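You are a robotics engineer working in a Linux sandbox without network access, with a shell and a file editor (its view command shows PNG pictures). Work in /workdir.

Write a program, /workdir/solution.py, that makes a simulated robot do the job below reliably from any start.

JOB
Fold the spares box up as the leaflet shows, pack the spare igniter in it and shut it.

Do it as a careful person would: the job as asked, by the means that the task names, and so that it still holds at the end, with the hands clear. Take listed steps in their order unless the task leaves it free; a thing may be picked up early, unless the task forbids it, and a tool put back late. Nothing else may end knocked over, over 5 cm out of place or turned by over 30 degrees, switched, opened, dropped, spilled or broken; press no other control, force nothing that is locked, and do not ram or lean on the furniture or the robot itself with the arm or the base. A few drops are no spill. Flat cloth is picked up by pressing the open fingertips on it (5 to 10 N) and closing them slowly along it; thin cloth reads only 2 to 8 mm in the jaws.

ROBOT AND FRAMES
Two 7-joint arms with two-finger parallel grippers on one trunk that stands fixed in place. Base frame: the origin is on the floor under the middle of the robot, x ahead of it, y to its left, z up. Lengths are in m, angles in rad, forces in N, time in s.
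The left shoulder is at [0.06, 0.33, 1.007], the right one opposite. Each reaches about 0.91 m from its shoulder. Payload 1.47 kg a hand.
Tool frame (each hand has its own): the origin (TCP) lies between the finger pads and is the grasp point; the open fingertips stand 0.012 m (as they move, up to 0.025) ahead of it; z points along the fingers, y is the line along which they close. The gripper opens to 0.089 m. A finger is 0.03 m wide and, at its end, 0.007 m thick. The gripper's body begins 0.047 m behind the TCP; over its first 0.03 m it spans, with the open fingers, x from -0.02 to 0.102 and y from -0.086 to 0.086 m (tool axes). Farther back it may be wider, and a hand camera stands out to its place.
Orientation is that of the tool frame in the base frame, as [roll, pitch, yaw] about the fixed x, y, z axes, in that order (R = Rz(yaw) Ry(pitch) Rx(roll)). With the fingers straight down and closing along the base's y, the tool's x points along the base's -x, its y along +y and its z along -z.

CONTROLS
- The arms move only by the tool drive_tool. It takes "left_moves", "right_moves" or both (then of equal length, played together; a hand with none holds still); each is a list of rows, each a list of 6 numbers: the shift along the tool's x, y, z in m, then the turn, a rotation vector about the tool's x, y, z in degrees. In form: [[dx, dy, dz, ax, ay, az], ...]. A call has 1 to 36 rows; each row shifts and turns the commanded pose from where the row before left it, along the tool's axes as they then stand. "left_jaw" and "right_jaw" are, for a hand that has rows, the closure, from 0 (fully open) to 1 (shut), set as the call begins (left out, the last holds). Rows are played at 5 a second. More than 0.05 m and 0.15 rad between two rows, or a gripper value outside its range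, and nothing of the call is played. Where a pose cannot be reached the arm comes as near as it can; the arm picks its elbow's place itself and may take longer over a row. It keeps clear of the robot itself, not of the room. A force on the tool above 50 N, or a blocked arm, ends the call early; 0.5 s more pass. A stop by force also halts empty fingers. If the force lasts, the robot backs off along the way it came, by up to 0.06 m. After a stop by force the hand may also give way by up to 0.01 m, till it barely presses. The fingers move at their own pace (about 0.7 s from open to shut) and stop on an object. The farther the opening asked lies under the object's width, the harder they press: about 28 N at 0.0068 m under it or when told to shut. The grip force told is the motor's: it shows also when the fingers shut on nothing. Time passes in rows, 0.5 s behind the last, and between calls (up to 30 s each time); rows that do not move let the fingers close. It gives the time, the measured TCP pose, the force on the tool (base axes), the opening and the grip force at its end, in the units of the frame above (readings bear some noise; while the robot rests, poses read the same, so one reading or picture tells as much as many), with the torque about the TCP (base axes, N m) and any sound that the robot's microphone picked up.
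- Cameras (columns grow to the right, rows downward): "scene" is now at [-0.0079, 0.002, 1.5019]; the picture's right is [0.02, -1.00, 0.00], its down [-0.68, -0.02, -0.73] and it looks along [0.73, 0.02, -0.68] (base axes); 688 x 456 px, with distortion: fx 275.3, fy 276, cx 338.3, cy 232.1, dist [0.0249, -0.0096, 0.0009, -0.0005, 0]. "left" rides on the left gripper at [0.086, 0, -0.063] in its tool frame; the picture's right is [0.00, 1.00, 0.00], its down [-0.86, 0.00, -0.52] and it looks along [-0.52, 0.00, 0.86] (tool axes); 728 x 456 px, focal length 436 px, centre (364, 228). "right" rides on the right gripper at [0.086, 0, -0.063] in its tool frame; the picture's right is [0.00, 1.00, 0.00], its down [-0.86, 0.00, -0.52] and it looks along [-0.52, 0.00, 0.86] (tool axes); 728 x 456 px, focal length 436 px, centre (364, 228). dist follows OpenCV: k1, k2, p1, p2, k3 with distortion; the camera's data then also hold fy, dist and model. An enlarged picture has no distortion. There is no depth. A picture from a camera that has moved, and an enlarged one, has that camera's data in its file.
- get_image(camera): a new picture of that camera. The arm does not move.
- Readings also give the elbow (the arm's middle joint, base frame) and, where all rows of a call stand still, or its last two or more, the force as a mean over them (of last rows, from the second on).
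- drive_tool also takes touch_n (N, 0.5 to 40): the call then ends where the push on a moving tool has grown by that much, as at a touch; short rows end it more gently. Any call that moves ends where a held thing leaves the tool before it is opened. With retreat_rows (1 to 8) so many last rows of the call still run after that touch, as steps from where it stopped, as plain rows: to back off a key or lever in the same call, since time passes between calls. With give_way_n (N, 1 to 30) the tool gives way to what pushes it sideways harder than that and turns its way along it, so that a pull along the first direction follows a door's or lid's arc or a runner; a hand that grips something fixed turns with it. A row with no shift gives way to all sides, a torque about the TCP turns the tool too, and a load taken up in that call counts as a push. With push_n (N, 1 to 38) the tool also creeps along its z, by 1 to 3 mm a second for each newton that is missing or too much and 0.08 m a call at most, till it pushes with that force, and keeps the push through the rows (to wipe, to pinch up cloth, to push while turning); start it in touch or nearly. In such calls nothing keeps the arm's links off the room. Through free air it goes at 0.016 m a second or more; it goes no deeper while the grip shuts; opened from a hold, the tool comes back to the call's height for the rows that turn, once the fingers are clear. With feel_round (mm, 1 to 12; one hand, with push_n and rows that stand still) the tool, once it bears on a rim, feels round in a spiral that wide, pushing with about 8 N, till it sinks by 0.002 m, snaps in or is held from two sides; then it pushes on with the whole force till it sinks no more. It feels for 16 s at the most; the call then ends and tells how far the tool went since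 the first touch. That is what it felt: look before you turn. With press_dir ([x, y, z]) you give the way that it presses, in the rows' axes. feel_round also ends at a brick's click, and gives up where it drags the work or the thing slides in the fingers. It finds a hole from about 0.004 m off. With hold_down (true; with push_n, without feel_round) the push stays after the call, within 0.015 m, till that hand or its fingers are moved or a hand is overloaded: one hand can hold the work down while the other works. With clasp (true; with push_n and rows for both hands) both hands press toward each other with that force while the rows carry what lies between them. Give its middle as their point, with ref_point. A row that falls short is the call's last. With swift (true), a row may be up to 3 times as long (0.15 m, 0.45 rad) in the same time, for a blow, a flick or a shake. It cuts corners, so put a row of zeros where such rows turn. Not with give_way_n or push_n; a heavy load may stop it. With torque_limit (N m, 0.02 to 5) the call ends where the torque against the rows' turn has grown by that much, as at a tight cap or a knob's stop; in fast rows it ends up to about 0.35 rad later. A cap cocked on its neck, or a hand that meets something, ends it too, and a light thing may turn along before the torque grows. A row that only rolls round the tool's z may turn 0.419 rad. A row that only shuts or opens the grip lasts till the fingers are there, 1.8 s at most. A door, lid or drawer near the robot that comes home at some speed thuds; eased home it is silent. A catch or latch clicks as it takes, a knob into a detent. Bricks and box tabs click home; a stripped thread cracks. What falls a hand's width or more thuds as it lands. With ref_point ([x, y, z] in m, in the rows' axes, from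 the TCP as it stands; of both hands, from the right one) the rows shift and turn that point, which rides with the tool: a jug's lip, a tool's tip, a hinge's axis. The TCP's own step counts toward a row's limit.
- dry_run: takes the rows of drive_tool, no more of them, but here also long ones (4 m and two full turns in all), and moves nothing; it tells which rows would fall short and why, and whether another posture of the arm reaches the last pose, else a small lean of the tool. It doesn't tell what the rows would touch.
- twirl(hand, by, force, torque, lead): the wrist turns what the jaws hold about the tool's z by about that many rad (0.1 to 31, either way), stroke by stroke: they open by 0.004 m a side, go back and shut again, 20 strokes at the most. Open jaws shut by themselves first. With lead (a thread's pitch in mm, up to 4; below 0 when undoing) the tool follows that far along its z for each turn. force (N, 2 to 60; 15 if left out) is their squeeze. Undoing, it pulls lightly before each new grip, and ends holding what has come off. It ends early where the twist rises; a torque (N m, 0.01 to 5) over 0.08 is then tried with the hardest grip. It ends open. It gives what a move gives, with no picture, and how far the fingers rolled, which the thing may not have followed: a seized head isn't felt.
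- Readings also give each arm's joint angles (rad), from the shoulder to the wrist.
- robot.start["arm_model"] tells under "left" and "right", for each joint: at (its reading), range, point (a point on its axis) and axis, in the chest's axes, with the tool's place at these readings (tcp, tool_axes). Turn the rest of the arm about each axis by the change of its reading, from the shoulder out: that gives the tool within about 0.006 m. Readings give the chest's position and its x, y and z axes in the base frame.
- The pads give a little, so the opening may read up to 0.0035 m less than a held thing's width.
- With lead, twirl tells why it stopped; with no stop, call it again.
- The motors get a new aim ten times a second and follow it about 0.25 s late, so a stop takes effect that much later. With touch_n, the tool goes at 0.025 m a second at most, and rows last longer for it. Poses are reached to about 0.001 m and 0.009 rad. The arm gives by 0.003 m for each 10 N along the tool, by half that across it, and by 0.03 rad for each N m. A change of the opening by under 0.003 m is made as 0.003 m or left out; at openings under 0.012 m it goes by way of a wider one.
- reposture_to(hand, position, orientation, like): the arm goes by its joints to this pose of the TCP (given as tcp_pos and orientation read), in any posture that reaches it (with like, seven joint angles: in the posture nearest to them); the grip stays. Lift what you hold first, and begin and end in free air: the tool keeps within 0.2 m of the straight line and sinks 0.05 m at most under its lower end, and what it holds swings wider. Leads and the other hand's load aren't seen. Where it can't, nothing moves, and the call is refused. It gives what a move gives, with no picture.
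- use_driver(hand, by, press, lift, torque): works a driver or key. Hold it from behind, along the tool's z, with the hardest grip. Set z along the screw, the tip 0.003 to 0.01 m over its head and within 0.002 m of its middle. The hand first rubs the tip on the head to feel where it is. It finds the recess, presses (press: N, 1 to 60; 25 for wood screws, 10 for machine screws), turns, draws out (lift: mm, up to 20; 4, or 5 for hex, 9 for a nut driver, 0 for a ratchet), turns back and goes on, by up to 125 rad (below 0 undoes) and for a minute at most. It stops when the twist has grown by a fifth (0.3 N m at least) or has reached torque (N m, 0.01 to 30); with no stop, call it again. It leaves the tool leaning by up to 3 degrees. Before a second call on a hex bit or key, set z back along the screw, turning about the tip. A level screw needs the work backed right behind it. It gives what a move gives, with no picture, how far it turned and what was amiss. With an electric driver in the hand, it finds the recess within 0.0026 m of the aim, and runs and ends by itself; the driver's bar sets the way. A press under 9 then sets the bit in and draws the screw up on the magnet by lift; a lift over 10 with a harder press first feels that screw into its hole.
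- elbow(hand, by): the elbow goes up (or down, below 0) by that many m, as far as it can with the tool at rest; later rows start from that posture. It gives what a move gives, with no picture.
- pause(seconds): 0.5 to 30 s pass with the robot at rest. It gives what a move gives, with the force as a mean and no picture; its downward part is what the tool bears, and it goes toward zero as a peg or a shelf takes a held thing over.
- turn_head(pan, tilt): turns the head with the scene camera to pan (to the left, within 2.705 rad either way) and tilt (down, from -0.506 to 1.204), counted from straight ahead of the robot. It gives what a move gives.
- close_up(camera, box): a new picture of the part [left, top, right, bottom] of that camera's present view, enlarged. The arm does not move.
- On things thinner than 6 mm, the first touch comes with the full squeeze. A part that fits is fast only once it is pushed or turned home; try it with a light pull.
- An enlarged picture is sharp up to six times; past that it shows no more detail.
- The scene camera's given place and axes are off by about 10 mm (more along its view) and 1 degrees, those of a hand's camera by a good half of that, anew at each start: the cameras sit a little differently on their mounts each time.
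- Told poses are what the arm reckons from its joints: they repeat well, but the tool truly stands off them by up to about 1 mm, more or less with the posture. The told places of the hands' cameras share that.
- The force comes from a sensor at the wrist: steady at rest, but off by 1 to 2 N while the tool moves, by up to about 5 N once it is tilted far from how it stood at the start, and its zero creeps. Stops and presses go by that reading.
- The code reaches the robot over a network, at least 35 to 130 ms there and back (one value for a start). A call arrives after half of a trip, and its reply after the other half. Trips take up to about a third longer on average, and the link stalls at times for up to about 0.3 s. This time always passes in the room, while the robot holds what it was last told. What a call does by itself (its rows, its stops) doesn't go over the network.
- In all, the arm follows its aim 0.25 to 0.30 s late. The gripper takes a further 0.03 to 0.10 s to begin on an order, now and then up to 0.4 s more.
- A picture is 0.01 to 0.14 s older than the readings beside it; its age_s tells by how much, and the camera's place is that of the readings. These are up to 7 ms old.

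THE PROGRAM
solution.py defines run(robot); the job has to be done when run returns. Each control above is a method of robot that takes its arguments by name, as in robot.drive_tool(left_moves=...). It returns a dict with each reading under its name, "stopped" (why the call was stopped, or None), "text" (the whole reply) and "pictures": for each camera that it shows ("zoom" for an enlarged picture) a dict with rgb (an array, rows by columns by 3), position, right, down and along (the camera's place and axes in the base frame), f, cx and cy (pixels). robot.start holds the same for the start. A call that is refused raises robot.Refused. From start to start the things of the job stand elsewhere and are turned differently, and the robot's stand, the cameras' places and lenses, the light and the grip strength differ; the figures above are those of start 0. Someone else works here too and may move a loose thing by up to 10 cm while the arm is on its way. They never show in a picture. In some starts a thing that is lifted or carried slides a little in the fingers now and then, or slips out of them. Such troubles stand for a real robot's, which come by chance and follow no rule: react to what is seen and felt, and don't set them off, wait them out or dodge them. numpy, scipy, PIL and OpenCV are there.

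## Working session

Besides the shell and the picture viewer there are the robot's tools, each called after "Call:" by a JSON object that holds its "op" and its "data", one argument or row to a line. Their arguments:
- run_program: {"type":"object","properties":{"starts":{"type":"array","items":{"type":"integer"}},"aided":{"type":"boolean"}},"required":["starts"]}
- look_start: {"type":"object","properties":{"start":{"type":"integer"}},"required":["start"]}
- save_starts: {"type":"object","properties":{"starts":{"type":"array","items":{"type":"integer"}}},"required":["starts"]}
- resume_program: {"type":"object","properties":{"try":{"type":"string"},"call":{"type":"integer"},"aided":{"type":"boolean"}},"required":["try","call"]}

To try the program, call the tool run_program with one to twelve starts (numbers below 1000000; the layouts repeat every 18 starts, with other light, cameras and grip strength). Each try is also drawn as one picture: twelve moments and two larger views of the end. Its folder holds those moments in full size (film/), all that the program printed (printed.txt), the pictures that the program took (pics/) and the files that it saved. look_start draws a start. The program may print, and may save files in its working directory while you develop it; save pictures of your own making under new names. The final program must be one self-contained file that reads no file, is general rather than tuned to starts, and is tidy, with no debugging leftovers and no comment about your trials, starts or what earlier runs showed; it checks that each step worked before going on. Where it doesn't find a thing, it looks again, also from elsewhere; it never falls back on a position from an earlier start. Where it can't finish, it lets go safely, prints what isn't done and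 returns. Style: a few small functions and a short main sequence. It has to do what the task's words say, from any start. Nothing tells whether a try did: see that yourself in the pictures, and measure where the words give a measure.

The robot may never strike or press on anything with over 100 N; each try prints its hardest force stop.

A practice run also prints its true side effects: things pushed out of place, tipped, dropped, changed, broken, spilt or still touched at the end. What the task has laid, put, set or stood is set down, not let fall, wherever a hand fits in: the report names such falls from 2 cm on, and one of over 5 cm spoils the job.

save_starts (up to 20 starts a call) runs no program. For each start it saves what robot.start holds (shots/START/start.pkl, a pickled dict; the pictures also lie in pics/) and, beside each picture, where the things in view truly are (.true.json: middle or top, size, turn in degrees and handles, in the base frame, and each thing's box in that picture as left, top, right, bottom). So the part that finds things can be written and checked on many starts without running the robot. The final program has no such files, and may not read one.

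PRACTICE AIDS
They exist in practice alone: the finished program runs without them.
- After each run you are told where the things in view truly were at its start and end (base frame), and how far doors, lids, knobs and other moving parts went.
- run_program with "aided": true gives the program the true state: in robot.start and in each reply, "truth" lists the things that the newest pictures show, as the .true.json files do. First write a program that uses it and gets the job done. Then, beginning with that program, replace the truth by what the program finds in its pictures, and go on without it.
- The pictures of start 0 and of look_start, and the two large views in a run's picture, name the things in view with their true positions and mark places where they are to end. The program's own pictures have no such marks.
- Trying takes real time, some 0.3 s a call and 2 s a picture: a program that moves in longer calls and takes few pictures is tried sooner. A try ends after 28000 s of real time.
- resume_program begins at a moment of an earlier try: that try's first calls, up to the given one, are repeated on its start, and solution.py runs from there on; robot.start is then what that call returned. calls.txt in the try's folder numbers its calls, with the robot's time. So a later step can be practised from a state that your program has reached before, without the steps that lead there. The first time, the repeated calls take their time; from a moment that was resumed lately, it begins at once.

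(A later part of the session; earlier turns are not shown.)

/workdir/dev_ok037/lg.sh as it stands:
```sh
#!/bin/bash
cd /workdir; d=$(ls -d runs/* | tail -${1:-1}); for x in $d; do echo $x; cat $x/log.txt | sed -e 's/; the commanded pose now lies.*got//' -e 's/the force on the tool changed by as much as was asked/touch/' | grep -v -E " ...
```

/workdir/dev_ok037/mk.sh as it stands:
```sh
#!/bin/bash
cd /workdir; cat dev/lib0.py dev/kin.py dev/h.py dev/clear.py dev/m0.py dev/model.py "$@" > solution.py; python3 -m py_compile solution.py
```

```bash
cd /workdir; cat src/f_*.py; cat dev/harness.py dev/mk.sh dev/st.sh dev/lg.sh
```

```text
# ---------------------------------------------------------------- folding

def hold_floor(job, out):
    """Pin the box's floor to the bench with the aft hand, against a push from the side out."""
    job.aft.touch()
    job.aft.bear(23 * UP - 2 * out, tries=7)


def pry_up(job, out, edge, width, angle, finger):
    """Catch a flat panel's edge on the fore hand's pad and lift it until it stays off the bench.

    edge is the edge's distance from the box's middle, width that from the crease that gives,
    and finger(distance, height) the hand's pose.
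    """
    fore, aft = job.fore, job.aft
    fore.touch(0.03)
    height = fore.tip(out)[2]
    hold_floor(job, out)
    fore.go(finger(edge + 0.004, height - 0.0005), step=0.003)
    for _ in range(14):
        push, lift = fore.force() @ out, fore.force()[2]
        if push > 9:
            break
        fore.shift(np.clip((lift - 3) * 0.00025, -0.0007, 0.0007) * UP
                   - np.clip((11 - push) * 0.0005, 0.0008, 0.002) * out)
    else:
        raise Trouble("the finger did not feel the card's edge")
    found, pinned, start = fore.tip(out) @ out, aft.tip(), fore.aim()
    fore.go([shifted(start, (0.002 + width * sin(a)) * UP - (width * (1 - cos(a)) + min(a / 14, 1) * width / 14) * out)
             for a in np.linspace(0, angle, 9)[1:]], step=0.002)
    fore.go([shifted(fore.aim(), 0.7 * width * out - 0.013 * UP), finger(edge + 0.007, 0.003)], step=0.006)
    job.box = job.box @ pose((found - edge + (aft.tip() - pinned) @ out) * out)


def release_floor(job):
    job.aft.go(shifted(job.aft.at(), 0.012 * UP), step=0.005)


def fold_side(job, s, name):
    """Fold the near (s = -1) or far (1) side up, well past upright since it springs back."""
    fore, out = job.fore, np.array([s, 0, 0])

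    def finger(distance, height, late=0):
        return pad([s * distance, -0.014 - 0.015 * late, height], out, (6 * s, -14 * late), (0, -1))

    def pushing(a):
        radius = np.interp(a, [80, 95], [0.048, 0.039])
        return finger(0.0865 + CARD / 2 * sin(a) + radius * cos(a) - np.interp(a, [45, 80], [0.0045, 0.001]),
                      CARD / 2 * (1 - cos(a)) + radius * sin(a) - np.interp(a, [0, 40, 80, 95], [0.006, 0.009, 0.009, 0]),
                      np.interp(a, [50, 100], [0, 1]))

    job.arrive({fore: finger(0.145, 0.012), job.aft: tool([-0.02 * s, 0.016, 0.02], (0, 27), (0, 1))},
               {fore: OPEN, job.aft: 0})
    if job.angles.get(name, 0) < 15:
        pry_up(job, out, 0.1345, 0.048, 40, finger)
    else:
        hold_floor(job, out)
        fore.go(finger(0.141, 0.003), step=0.006)
    fore.go([pushing(a) for a in (10, 20, 30, 40, 50, 60, 70, 80, 95, 110, 125, 135, 141)], step=0.003)
    for a in range(143, 154, 2):
        if not 2 < np.linalg.norm(fore.force()) < 8:
            break
        fore.go(pushing(a))
    felt = np.linalg.norm(fore.force()) > 2
    job.wait(SET_TIME)
    fore.go([pushing(a) for a in (135, 120, 105, 90)]
            + [shifted(pushing(90), 0.02 * out + lift * UP) for lift in (0, 0.03)], step=0.01)
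    release_floor(job)
    if not felt:
        raise Trouble(f"the {name} slipped off the finger")


def fold_ear(job, s, e):
    """Fold a side's front (e = -1) or back (1) ear in while the other hand pinches that side."""
    pusher, keeper = (job.fore, job.aft) if e < 0 else (job.aft, job.fore)

    def pushing(a, gap=0.0, height=0.024):
        along, normal = np.array([-s * sin(a), e * cos(a)]), np.array([s * cos(a), e * sin(a)])
        finger = max(np.abs(normal) @ [0.006, 0.015], np.abs(normal) @ [0.013, 0.008])
        place = [s * 0.0885, e * 0.063] + 0.037 * along + (CARD / 2 + finger + gap) * normal
        return tool([*place, height], (0, 15 * e), (0, e))

    pinch = tool([s * 0.0878, -e * 0.018, 0.016], (5 * s, -20 * e), (0, -e))
    job.arrive({keeper: shifted(pinch, 0.05 * UP), pusher: pushing(-20, 0.008, 0.07)}, {keeper: 0.033, pusher: 0})
    job.go({keeper: pinch, pusher: pushing(-20, 0.008)}, step=0.02)
    if not 0.001 < keeper.grip(0) < 0.005:
        raise Trouble("the side is not between the fingers")
    pusher.go([pushing(a) for a in (0, 20, 40, 60, 80, 100, 120, 135, 148)], step=0.008)
    job.wait(SET_TIME)
    pusher.go([pushing(130), pushing(110), pushing(90), pushing(75, 0.008), pushing(75, 0.008, 0.07)], step=0.012)
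    keeper.grip(0.033)
    keeper.shift(0.05 * UP, step=0.02)


def raise_front(job):
    """Bend the front wall's creases, so that it stands off the bench. The aft hand stays pressing."""
    fore, out = job.fore, np.array([0, -1, 0])

    def finger(distance, height):
        return pad([0, -distance, height], out, (0, -6), (1, 0))

    def pushing(a):
        return finger(0.0665 + CARD / 2 * sin(a) + 0.101 * cos(a) - np.interp(a, [0, 30], [0.004, 0.007]),
                      CARD / 2 + 0.101 * sin(a) - np.interp(a, [0, 20, 60], [0.008, 0.012, 0.02]))

    bent = job.angles.get("front", 0) + job.angles.get("top", 0) > 15
    job.arrive({fore: finger(0.19, 0.06) if bent else finger(0.18, 0.012),
                job.aft: tool([0, 0.026, 0.02], (0, 38))}, {fore: OPEN, job.aft: 0})
    if bent:
        hold_floor(job, out)
        return
    pry_up(job, out, 0.1675, 0.055, 55, finger)
    fore.go([pushing(a) for a in (6, 13, 20, 30, 40, 50, 60, 70, 80)], step=0.004)
    fore.go([pushing(60), pushing(45), finger(0.19, 0.06)], step=0.015)


def roll_front(job):
    """Push the front wall up, its top over and the inner wall down, and squeeze the layers together."""
    fore = job.fore

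    def finger(y, height, lean=15, opening=0.05):
        return pad([0.03, y - 0.0665, height], [0, 1, 0], (0, -lean), (1, 0), opening)

    raise_front(job)
    fore.go(finger(-0.125, 0.1), step=0.03)
    fore.go(finger(-0.12, 0.045), 0.05, step=0.02)
    fore.go([finger(-0.012 - 0.085 * cos(a), 0.085 * sin(a)) for a in (35, 50, 65, 80, 90)], step=0.008)
    fore.go([finger(0.005 + 0.038 * cos(a) - 0.012 * sin(a), WALL + 0.038 * sin(a)) for a in range(75, -1, -15)]
            + [finger(0.043, 0.035, 8), finger(0.043, 0.026, 0), finger(0.034, 0.018, 0, 0.036)], step=0.006)
    fore.grip(0.0375)
    fore.go(finger(0.032, 0.0055, 0, 0.036), step=0.004)
    fore.grip(0.028)
    fore.go(finger(0.024, 0.0055, 0, 0.027), step=0.004)
    fore.grip(0)
    job.aft.bear(22 * UP)
    fore.bear([0, 0, 0])
    for pull in ([0, 6, 0], [0, 12, 0], [0, 12, -4], [0, 12, -4], [0, 15, -6], [0, 15, -6]):
        if fore.told("opening") < 0.0097:
            break
        fore.bear(pull, tries=2)
    fore.bear([0, 0, 0])
    layers = fore.told("opening")
    fore.grip(0.033)
    fore.go(shifted(fore.at(), 0.07 * UP), step=0.02)
    release_floor(job)
    if not 0.007 < layers < 0.011:
        raise Trouble("the inner wall did not come down against the front wall")


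def seat_tabs(job):
    """Press on the front wall's top until the inner wall's tabs click into their slots."""
    fore = job.fore
    job.arrive({fore: tool([0, -0.0635, 0.065])}, {fore: 0})
    fore.touch()
    for force in (8, 16, 24):
        fore.bear(force * UP, tries=3)
    job.wait(SET_TIME)
    fore.go(shifted(fore.at(), 0.012 * UP), step=0.005)
    if job.clicks < 2:
        raise Trouble("the tabs did not click home")


def crease_back(job):
    """Fold the back wall up by tipping the tray over it, and set the tray down again."""
    aft = job.aft

    def pinch(a, height=0.02):
        return np.linalg.inv(folded({"back": a})["back"]) @ tool([0, -0.0635, height])

    job.fore.go(tool([0, -0.3, 0.12], (0, -20)))
    job.arrive({aft: pinch(0, 0.07)}, {aft: 0.038})
    aft.go(pinch(0), step=0.02)
    if not 0.007 < aft.grip(0) < 0.012:
        raise Trouble("the front wall is not between the fingers")
    aft.go([pinch(a) for a in (*range(10, 81, 10), 86)], step=0.02, turn=6)
    job.wait(SET_TIME)
    aft.go([pinch(a) for a in range(80, -1, -10)], step=0.03, turn=6)
    aft.grip(0.038)
    aft.go(pinch(0, 0.07), step=0.02)


def flap_grip(back, flap, gap=0.0):
    """The hand's pose round the flap, reaching in from the flap's free edge."""
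    hand = turn_about(np.zeros(3), [-90, 0, 0]) @ tool([0, 0, gap])
    return folded({"back": back, "flap": flap})["flap"] @ shifted(hand, [0, 0.247, CARD / 2])


def fold_wing(job, s, back):
    """Sweep a wing of the lid in with the side of the fore hand's fingers."""
    fore, lid = job.fore, folded({"back": back})["lid"]
    axis, beside = np.array([sin(15), cos(15)]), np.array([-cos(15), sin(15)])

    def finger(edge):
        x, z = edge - 0.015 * beside
        return lid @ tool([s * (0.082 + x), 0.188, CARD / 2 + z], (15 * s, 6))

    def pushing(a, gap=0.0):
        along, late = np.array([cos(a), sin(a)]), np.interp(a, [60, 80], [0, 1])
        on_edge = 0.041 * along - 0.013 * axis + (np.interp(a, [0, 8, 40, 70], [0.002, 0.004, 0.003, 0]) - gap) * beside
        on_face = 0.03 * along + CARD / 2 * np.array([sin(a), -cos(a)])
        return finger((1 - late) * on_edge + late * on_face)

    fore.go(finger(np.array([0.052, 0.05])), 0)
    fore.go([finger(np.array([0.052, 0])), pushing(0, 0.012)], step=0.015)
    free = fore.force()
    fore.go([pushing(a) for a in (0, 4, 8, 15, 25, 35, 45, 60, 70, 80, 95, 110, 125, 140, 150, 163)], step=0.003)
    felt = np.linalg.norm(fore.force() - free) > 1.2
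    job.wait(SET_TIME)
    fore.go([pushing(a) for a in range(145, 80, -15)] + [finger(np.array([0.045, 0.06]))], step=0.01)
    if not felt:
        raise Trouble("a wing slipped off the finger")


def fold_wings_and_flap(job):
    """Hold the lid by its flap, fold the wings in, then bend the flap only so far that it stays springy."""
    aft, back, flap = job.aft, job.angles["back"] + 5, job.angles.get("flap", 0)
    job.look()
    aft.go([shifted(aft.aim(), 0.12 * UP), shifted(flap_grip(back, flap, 0.07), 0.05 * UP),
            flap_grip(back, flap, 0.06)], OPEN)
    aft.go(flap_grip(back, flap), step=0.02)
    if not 0.001 < aft.grip(0) < 0.005:
        raise Trouble("the flap is not between the fingers")
    aft.go(flap_grip(55, 0), step=0.01, turn=5)
    for s in (-1, 1):
        fold_wing(job, s, 55)
    job.fore.go(tool([0, -0.25, 0.14], (0, -20)))
    aft.go([flap_grip(55, a) for a in (20, 40, 60, 80, 95)], step=0.01, turn=5)
    job.wait(SET_TIME)
    aft.go(flap_grip(52, 57), step=0.01, turn=6)
    aft.grip(0.047)
    aft.go(flap_grip(52, 57, 0.05), step=0.02)
    aft.go([shifted(aft.aim(), 0.08 * UP), tool([0, 0.3, 0.24], (0, 10))])


def pack_igniter(job):
    """Fetch the igniter, carry it low over the front wall and set it on the box's floor."""
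    fore = job.fore
    pick_igniter(job, fore, job.find_igniter(job.spot))
    job.look()
    inside = tool([0, 0, 0.008], opening=0.044)
    way = [shifted(fore.aim(), 0.02 * UP)] + [shifted(inside, offset) for offset in (
        [0, -0.135, 0.02], [0, -0.12, WALL + 0.012], [0, 0, WALL + 0.012])]
    height = carry_igniter(fore, way)
    job.leave(fore)
    place = apply(np.linalg.inv(job.box), job.find_igniter(job.box[:3, 3])[:3, 3])
    if height > 0.035 or np.abs(place[:2]).max() > 0.025:
        raise Trouble("the igniter does not lie on the box's floor")


def shut_lid(job):
    """Bring the lid over with the aft hand while the fore hand steers the flap behind the front wall."""
    fore, aft = job.fore, job.aft

    def behind(back, lid, distance, lean=50, gap=0.0):
        """The outer face of the aft hand's leading finger on the lid."""
        under = gap + 0.0035 * abs(sin(back + lid + lean))
        point = apply(folded({"back": back, "lid": lid})["lid"], [0, 0.115 + distance, -under])
        return pad(point, [0, -1, 0], (0, lean), (1, 0), OPEN + 0.007)

    def astride(gape):
        """One finger behind the back wall and one on the lid, which is open by gape."""
        lean = gape + np.degrees(np.arcsin((0.013 * cos(gape) + 0.002) / 0.092))
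        return pad([0, 0.0688, 0.037], [0, 1, 0], (0, lean), (1, 0))

    def corner(y, z, lean):
        return tool([0, y - 0.015 * cos(lean), z - 0.015 * sin(lean)], (0, -lean), (0, -1))

    def steering(flap, gape=25, gap=0.0):
        _, y, z = apply(folded({"back": 90, "lid": 90 - gape, "flap": flap})["flap"], [0, 0.263, -gap])
        return corner(y + 0.004, z, 15)

    backstop, start = corner(-0.069, 0.035, 35), behind(38, 0, 0.112, gap=0.01)
    job.go({fore: shifted(backstop, [0, -0.05, 0.1]), aft: shifted(start, [0, 0.05, 0.08])}, {fore: 0, aft: OPEN})
    job.look()
    job.go({fore: [shifted(backstop, [0, -0.02, 0]), backstop], aft: [shifted(start, [0, 0.03, 0.02]), start]}, step=0.02)
    aft.go([behind(*stage) for stage in ((50, 0, 0.112), (60, 1, 0.111), (70, 2, 0.11), (80, 3, 0.108), (90, 5, 0.105),
                                         (90, 15, 0.098, 51), (90, 25, 0.092, 52), (90, 35, 0.086, 52))], step=0.008)
    aft.go([astride(gape) for gape in (45, 40, 35, 30, 24)], step=0.005, turn=3)
    fore.shift([0, -0.04, 0], step=0.015)
    for flap in (107, 114, 121):
        ready = steering(55, gap=0.012)
        fore.go([shifted(ready, [0, -0.03, 0]), ready], step=0.015)
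        fore.go([steering(angle) for angle in np.linspace(55, flap, 6)], step=0.003)
        job.go({fore: [steering(flap, gape) for gape in (22, 19, 16)], aft: [astride(gape) for gape in (21, 18, 15)]},
               step=0.003, turn=2)
        fore.shift([0, -0.06, 0.03], step=0.015)
        for gape in (11, 7, 3, -1):
            aft.go(astride(gape), step=0.003, turn=2)
            if aft.force()[2] > 9 and gape > 0:
                aft.go([astride(gape) for gape in (15, 20, 24)], step=0.003, turn=2)
                break
        else:
            job.wait(SET_TIME)
            break
    aft.shift([0, 0.009, 0.03], step=0.003)
    aft.shift(0.08 * UP, step=0.02)
    job.go_home()
    job.angles.update(back=88, lid=90, flap=90)
    job.look("back", "lid")
    if job.angles["back"] + job.angles["lid"] < 172:
        raise Trouble("the lid stands ajar")


# ======== dev harness
import builtins, pickle as _pk, traceback as _tb
np.set_printoptions(precision=1,suppress=True,linewidth=200)
_log=open('log.txt','w')
def L(*a): builtins.print(*a,file=_log); _log.flush()
SH={'back wall':'BW','lid':'LID','right back ear':'rbe','left back ear':'lbe','right front ear':'rfe','left front ear':'lfe','right lid wing':'rw','left lid wing':'lw','right side':'RS','left side':'LS','lid flap':'flap','front wall':'FW','wall top':'WT','inner wall':'IW'}
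PREV={}; N=[0]; TR={}; JOB=[]
def tr_ang():
    now={v:round(TR[k]['now']) for k,v in SH.items() if k in TR}; ch={v:a for v,a in now.items() if abs(a-PREV.get(v,0))>1}; PREV.update(ch)
    return ' '.join(f'{v}={a}' for v,a in ch.items())
def tr_box(job):
    b=TR.get('spares box')
    if not b: return ''
    yaw=np.degrees(np.arctan2(-job.box[0,1],job.box[1,1]))
    return 'err %s %.1f'%((job.box[:3,3]-np.array(b['centre'])+[0,0,0.0012])*1000,(yaw-b['yaw']+180)%360-180)+(' tilt %s'%b['tilt'] if b.get('tilt') else '')
class Spy:
    def __init__(s,r): s._r=r; s.start=r.start; s.Refused=r.Refused
    def __getattr__(s,k):
        def f(**kw):
            N[0]+=1; r=getattr(s._r,k)(**kw)
            if 'truth' in r:
                TR.clear(); TR.update({t['name'].replace('spares box ',''):t for t in r['truth']})
            st=r.get('stopped'); fr=[x for x in _tb.extract_stack() if x.name not in('f','go','call','w','<module>','go_checked','play')][-2:]
            where='%s:%d'%(fr[-1].name,fr[-1].lineno) if fr[-1].name not in('shift','grip','touch','bear','wait') else '%s<%s:%d'%(fr[-1].name,fr[-2].name,fr[-2].lineno)
            if st and 'as much as' not in st: L('  !!STOP',N[0],where,st[:130])
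            for l in r['text'].split('\n'):
                if any(w in l for w in('short','heard','clear of')): L('  !!',N[0],where,l[:170])
            if 'left_tcp_pos' in r and JOB:
                j=JOB[0]; R=j.box[:3,:3].T
                L('    .',N[0],where,'F',R@r[j.fore.name+'_contact_force'],'A',R@r[j.aft.name+'_contact_force'],'o %.1f %.1f'%(r[j.fore.name+'_opening']*1000,r[j.aft.name+'_opening']*1000),tr_ang(),'|',np.array(r[j.fore.name+'_joint angles']),np.array(r[j.aft.name+'_joint angles']))
                for h in j.hands:
                    q=np.array(r[h.name+'_joint angles']); bad=q[5]<0.1 or abs(q[1]*np.sin(q[2]))>0.8 or abs(q[6])>2.9 or abs(q[0])>2.9 or abs(q[2])>2.9 or abs(q[4])>2.9
                    if bad and not PREV.get(h.name): L('  !!POSTURE',N[0],where,'fore' if h is j.fore else 'aft',q)
                    PREV[h.name]=bad
            return r
        return f
def wrap(owner,name,after):
    fn=getattr(owner,name) if owner else globals()[name]
    def w(*a,**k):
        try: r=fn(*a,**k)
        except Trouble as e:
            if not getattr(e,'seen',0): L('  !!TROUBLE',N[0],name,e); e.seen=1
            raise
        after(r,*a); return r
    if owner: setattr(owner,name,w)
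    else: globals()[name]=w
    return w
_init=Job.__init__
def _i(s,r): _init(s,r); JOB[:]=[s]
Job.__init__=_i
def state(j): return dict(box=j.box.tolist(),stand=j.stand.tolist(),angles={k:float(v) for k,v in j.angles.items()},corr=j.correction.tolist(),clicks=j.clicks,spot=np.array(getattr(j,'spot',[0,0,0])).tolist(),fore=j.fore.name)
def mark(name,j):
    L('== %s call %d t %.0f'%(name,N[0],j.reading['t']),tr_box(j),j.box[:3,3]*1000,'q',*[np.array(h.told('joint angles')) for h in j.hands][:2*JOINTS]); open('states.txt','a').write(repr((N[0],name,state(j)))+'\n')
JOINTS=0
for n in('clear_the_view','find_blank','calibrate','feel_level','park_igniter','drag_to_stand'): wrap(None,n,lambda r,j,*a,n=n:mark(n,j))
wrap(None,'carry_out',lambda r,j,act,args,e:mark(act.nm+str(args),j))
for n in('pick_igniter','carry_igniter'): wrap(None,n,lambda r,*a,n=n:L('  ',n,r))
for i,s_ in enumerate(STEPS):
    w_=wrap(None,s_[1].__name__,lambda *a:0); w_.nm=s_[1].__name__; STEPS[i]=(s_[0],w_)+s_[2:]
wrap(None,'locate_box',lambda r,v,b,a,c:L('   fit q %.2f'%r[2],{k:int(r[1][k]) for k in c} if c else ''))
wrap(Job,'look',lambda r,j,*c:L('   look',N[0],tr_box(j),*(('off',twist(j.stand,j.box)[0][:2]*1000,'%.1f'%twist(j.stand,j.box)[1][2]) if j.bench else ())))
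def _ig(r,j,near):
    g=TR.get('spare igniter'); L('   igniter',N[0],r[:2,3]*1000,*(['err',(r[:2,3]-g['centre'][:2])*1000,'%.0f'%((np.degrees(np.arctan2(r[1,0],r[0,0]))-g['yaw']+90)%180-90)] if g else []))
wrap(Job,'find_igniter',_ig)
def hand_boxes(o):
    h=o/2; t=float(tip_length(o)); w=0.052+0.034*o/OPEN
    return [(-.015,.015,h,h+.013,-.02,t-.007),(-.015,.015,-h-.013,-h,-.02,t-.007),(-.015,.015,h,h+.006,0,t),(-.015,.015,-h-.006,-h,0,t),(-.013,.013,-w,w,-.09,-.036),(-.028,.028,-.052,.052,-.1,-.047),(-.036,.036,-.052,.052,-.155,-.1),(-.057,-.033,-.02,.02,-.12,-.083),(.073,.108,-.014,.014,-.1,-.066),(.033,.08,-.006,.006,-.13,-.09),(-.045,.045,-.045,.045,-.23,-.155),(-.07,.07,-.07,.07,-.32,-.23)]
def box_pts(bx): return np.concatenate([np.stack(np.meshgrid(*[np.linspace(b[2*i],b[2*i+1],max(2,int((b[2*i+1]-b[2*i])/0.02)+1)) for i in range(3)]),-1).reshape(-1,3) for b in bx])
def clear(TA,ja,TB,jb):
    best=(9,0)
    for T1,j1,T2,j2 in((TA,ja,TB,jb),(TB,jb,TA,ja)):
        p=apply(np.linalg.inv(T2)@T1,box_pts(hand_boxes(j1)))
        for k,b in enumerate(hand_boxes(j2)):
            b=np.array(b); e=np.maximum(b[0::2]-p,p-b[1::2]); d=np.linalg.norm(np.maximum(e,0),axis=1)+np.minimum(e.max(1),0); best=min(best,(d.min(),k))
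    return best
def _off(r,j,*a):
    for h in j.hands:
        d=np.linalg.norm(h.measured()[:3,3]-h.target[:3,3])
        if d>0.02: L('  !!OFF',N[0],h.name,'%.0f'%(d*1000))
wrap(Job,'play',_off)
_go=Job.go
def go_checked(s,ways,openings=None,**kw):
    P=sweep([[h.target,*map(s.to_base,np.reshape(ways.get(h,h.aim()),(-1,4,4)))] for h in s.hands],0.04,10); o=[max(h.told('opening'),(openings or {}).get(h,0)) for h in s.hands]
    worst=min([clear(a,o[0],b,o[1]) for a,b in list(zip(*P))[1:] if np.linalg.norm(a[:3,3]-b[:3,3])<0.3],default=(9,0))
    if worst[0]<0.003: L('  !!CLEAR',N[0]+1,'%.0f mm part %d'%(worst[0]*1000,worst[1]))
    return _go(s,ways,openings,**kw)
Job.go=go_checked
_run=run
def run(robot):
    try: _run(Spy(robot))
    except Exception: L(_tb.format_exc()); raise
    L('END',N[0],tr_ang())
def resume(robot,st,call):
    N[0]=call; r=Spy(robot); r.start=dict(r.start,pictures=r.get_image(camera='scene')['pictures']); j=Job(r)
    j.box,j.stand,j.correction=map(np.array,(st['box'],st['stand'],st['corr'])); j.angles=st['angles']; j.clicks=st['clicks']; j.spot=np.array(st['spot'])
    if st['fore']=='left': j.fore,j.aft=j.left,j.right
    j.bench=Bench(j.survey(),j.box)
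    return j
#!/bin/bash
# mk.sh final | dev [extra.py]
cd /workdir; if [ "$1" = final ]; then cat src/[a-g]_*.py > solution.py; else shift; cat src/[a-g]_*.py dev/harness.py "$@" > solution.py; fi; python3 -m py_compile solution.py; wc -l solution.py
#!/bin/bash
# st.sh run call -> dev/st.py with the last state at or before call
cd /workdir; python3 - "$1" "$2" <<'PY'
import ast,sys
S=[ast.literal_eval(l) for l in open(f'runs/{sys.argv[1]}/states.txt')]
s=[x for x in S if x[0]<=int(sys.argv[2])][-1]; print(s[:2]); open('dev/st.py','w').write('ST=%r\nCALL=%s\n'%(s[2],sys.argv[2]))
PY
#!/bin/bash
# lg.sh [n last runs] [v]
cd /workdir; for x in $(ls -d runs/* | tail -${1:-1}); do echo "## $x"; if [ -n "$2" ]; then cat $x/log.txt; else grep -v -E '^    \.|^   (look|fit)' $x/log.txt; fi | cut -c1-${W:-190}; tail -4 $x/printed.txt; done
```

```bash
cd /workdir; ls runs | tail -12; ls dev pics | head -100; cat dev/t8.py; cat dev/off.py
```

```text
039_start9
040_start11
040_start12
040_start2
040_start4
041_start11
041_start12
041_start2
041_start4
042_start11
043_start4
044_start2
dev:
clear.py
e1.py
e2.py
e3.py
e4.py
h.py
harness.py
kin.py
lg.sh
lib0.py
m0.py
mk.sh
model.py
mont.py
off.py
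s1.py
s2.py
s3.py
s4.py
s5.py
s6.py
st.py
st.sh
t1.py
t10.py
t11.py
t12.py
t13.py
t2.py
t3.py
t4.py
t5.py
t6.py
t7.py
t8.py
t9.py
top.py
x.py

pics:
all.png
leaf.png
t.png
u.png
exec(open('dev/off.py').read()); ims=[]
for s in range(18):
    p,t=shot(s); v=View(p,BENCH_GUESS)
    B=search_box(v,pose([0.55,0,BENCH_GUESS]),{},range(0,360,4)); B,a,q=fit_box(v,B,{},0.05); b=t['spares box']
    Bt=nudged(pose(np.r_[b['centre'][:2],0.74]),0,0,b['yaw']); v=View(p,0.74,Bt@np.linalg.inv(B)); B=Bt
    if B[1,1]<0: B=B@np.diag([-1,1,1,1])
    I=igniter_in(v); g=t['spare igniter']; be=Bench(v,B); S=choose_stand(be,B); m=B[1,1]<0
    boxes=[between(B,S,u) for u in np.linspace(0,1,6)]
    spot=choose_spot(be,I[:3,3],[1 if m else -1],boxes,S); mid=choose_spot(be,I[:3,3],[1,-1],[B])
    print(s,(I[:2,3]-g['centre'][:2])*1000,'%.0f'%((yaw_of(I)-g['yaw']+90)%180-90),np.array(cv2.minAreaRect(igniter_cells(v))[1]),'edge %.3f %.1f'%(be.front,np.degrees(be.slope)),'stand',S[:2,3]*100,'spot',spot[:2]*100,mid[:2]*100 if m else '')
    im=np.zeros(MAP_CELLS+(3,),'u1'); im[be.distance>0]=(40,90,30); im[v.card]=(60,100,140); im[v.blue]=(255,60,0)
    for f in box_faces(S,{}): cv2.polylines(im,[to_cells(f)[:,::-1].astype('i4')],True,(255,255,255),2)
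    for q in [spot]+[mid]*int(m): c=to_cells(q).astype(int); cv2.rectangle(im,(c[1]-22,c[0]-66),(c[1]+22,c[0]+66),(0,255,255),4)
    c=to_cells(apply(S,[0.28,0.05,0])).astype(int); cv2.circle(im,(c[1],c[0]),10,(0,0,255),-1)
    im=cv2.resize(im[100:850,200:1500][::-1,::-1],None,fx=0.25,fy=0.25,interpolation=cv2.INTER_AREA); cv2.putText(im,str(s),(3,15),0,0.5,(255,255,255),1); ims.append(im)
mont(ims,4)
import pickle,json,time,sys,glob
for f in sorted(glob.glob('/workdir/src/[a-d]_*.py')): exec(open(f).read())
np.set_printoptions(precision=1,suppress=True,linewidth=170)
def undist(p):
    if 'dist' not in p: return p
    K=np.array([[p['f'],0,p['cx']],[0,p['fy'],p['cy']],[0,0,1]]); K2=K.copy(); K2[1,1]=p['f']; K2[:2]*=2
    m=cv2.initUndistortRectifyMap(K,np.array(p['dist']),None,K2,(1376,912),cv2.CV_32FC1)
    return dict(p,rgb=cv2.remap(p['rgb'],*m,cv2.INTER_CUBIC),f=2*p['f'],cx=2*p['cx'],cy=2*p['cy'])
def loadpic(f):
    p=json.load(open(f.replace('.png','.json'))); p['rgb']=cv2.imread(f)[...,::-1].copy(); return undist(p)
def shot(s):
    return undist(pickle.load(open(f'/workdir/shots/{s}/start.pkl','rb'))['pictures']['scene']),{a['name']:a for a in json.load(open(f'/workdir/shots/{s}/pics/000_scene.true.json'))['things']}
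def yaw_of(B): return np.degrees(np.arctan2(-B[0,1],B[1,1]))
def draw(v,faces=None,c=None,r=(250,350),z=1):
    im=np.zeros(MAP_CELLS+(3,),'u1'); im[v.card]=(60,100,140); im[v.mat]=(40,90,30); im[v.blue]=(255,60,0); im[~v.plain]//=2
    if faces is not None:
        P=v.cells(np.vstack(faces)[v.rim(faces)])
        if c is None: c=P.mean(0)
        for q in P: cv2.circle(im,(int(round(q[1])),int(round(q[0]))),1,(255,255,255),-1)
    if c is not None:
        im=cv2.getRectSubPix(im,(2*r[1],2*r[0]),(float(int(c[1]))+.5,float(int(c[0]))+.5))
    return cv2.resize(im[::-1,::-1],None,fx=z,fy=z,interpolation=cv2.INTER_AREA)
def mont(ims,cols):
    ims=ims+[ims[0]*0]*(-len(ims)%cols)
    cv2.imwrite('/workdir/pics/t.png',np.vstack([np.hstack(ims[i:i+cols]) for i in range(0,len(ims),cols)]))
```

View /workdir/start0/pics/000_scene.png

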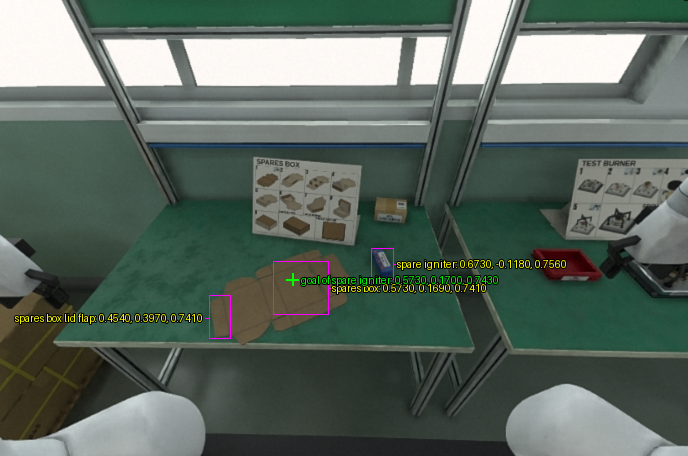

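```bash
cd /workdir; python3 dev/t8.py; cp pics/t.png pics/u.png
```

```text
0 [ 5.7 -6. ] 2 [146.4  55.9] edge 0.377 -0.9 stand [48.1  4.2] spot [ 68. -25.] 
1 [-1.2 -1.1] 1 [136.8  70.2] edge 0.323 0.1 stand [42.8 11.5] spot [ 53. -19.] 
2 [1.8 2.1] 0 [ 61.5 134.9] edge 0.274 -0.6 stand [37.9 -0.4] spot [ 45. -30.] 
3 [ 0.5 -3.3] 2 [147.6  59.8] edge 0.325 0.0 stand [43. 15.] spot [65. 45.] [ 50. -18.]
4 [ 0.3 -1.5] 0 [131.3  65.8] edge 0.375 0.0 stand [48.   4.5] spot [ 54. -25.] 
5 [-2.7 -3.4] 0 [140.3  61. ] edge 0.372 0.2 stand [47.8  5. ] spot [ 59. -25.] 
6 [1.2 0. ] 1 [132.3  65.9] edge 0.375 -0.2 stand [48.   2.5] spot [ 55. -27.] 
7 [-2.   1.1] -0 [140.   58.6] edge 0.376 -0.2 stand [48.1  4.5] spot [ 64. -25.] 
8 [ 0.7 -3.6] 1 [139.3  60.5] edge 0.374 -0.3 stand [47.9  4.6] spot [ 50. -25.] 
9 [-5.9 -1.9] -1 [ 66.9 138.7] edge 0.426 0.6 stand [53.1  4.4] spot [59. 34.] [53. 16.]
10 [1.9 0.1] 1 [133.2  64.1] edge 0.325 -0.3 stand [43.  15.1] spot [45. 46.] [ 47. -10.]
11 [ 2.5 -3.9] 0 [135.2  70.4] edge 0.324 -0.1 stand [ 42.9 -10. ] spot [61. 41.] [ 52. -16.]
12 [ 1.4 -0. ] -1 [ 58.1 148.9] edge 0.324 -0.1 stand [42.8 11.5] spot [ 70. -12.] 
13 [ 0.2 -1.1] 2 [136.8  65. ] edge 0.425 -0.2 stand [53.  -4.5] spot [ 57. -34.] 
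14 [-5.5  6.3] 1 [131.1  49.1] edge 0.377 -0.6 stand [48.2  4.1] spot [ 55. -26.] 
15 [-1.   4.5] 1 [ 58.6 136.4] edge 0.275 -0.6 stand [38.   0.1] spot [ 51. -30.] 
16 [ 0.5 -5.2] -1 [141.9  62.5] edge 0.371 0.3 stand [47.7 11.4] spot [57. 41.] [ 47. -21.]
17 [-2.4  1.1] 1 [136.5  55.8] edge 0.367 -1.6 stand [47.2 -1.2] spot [ 58. -31.] 
```

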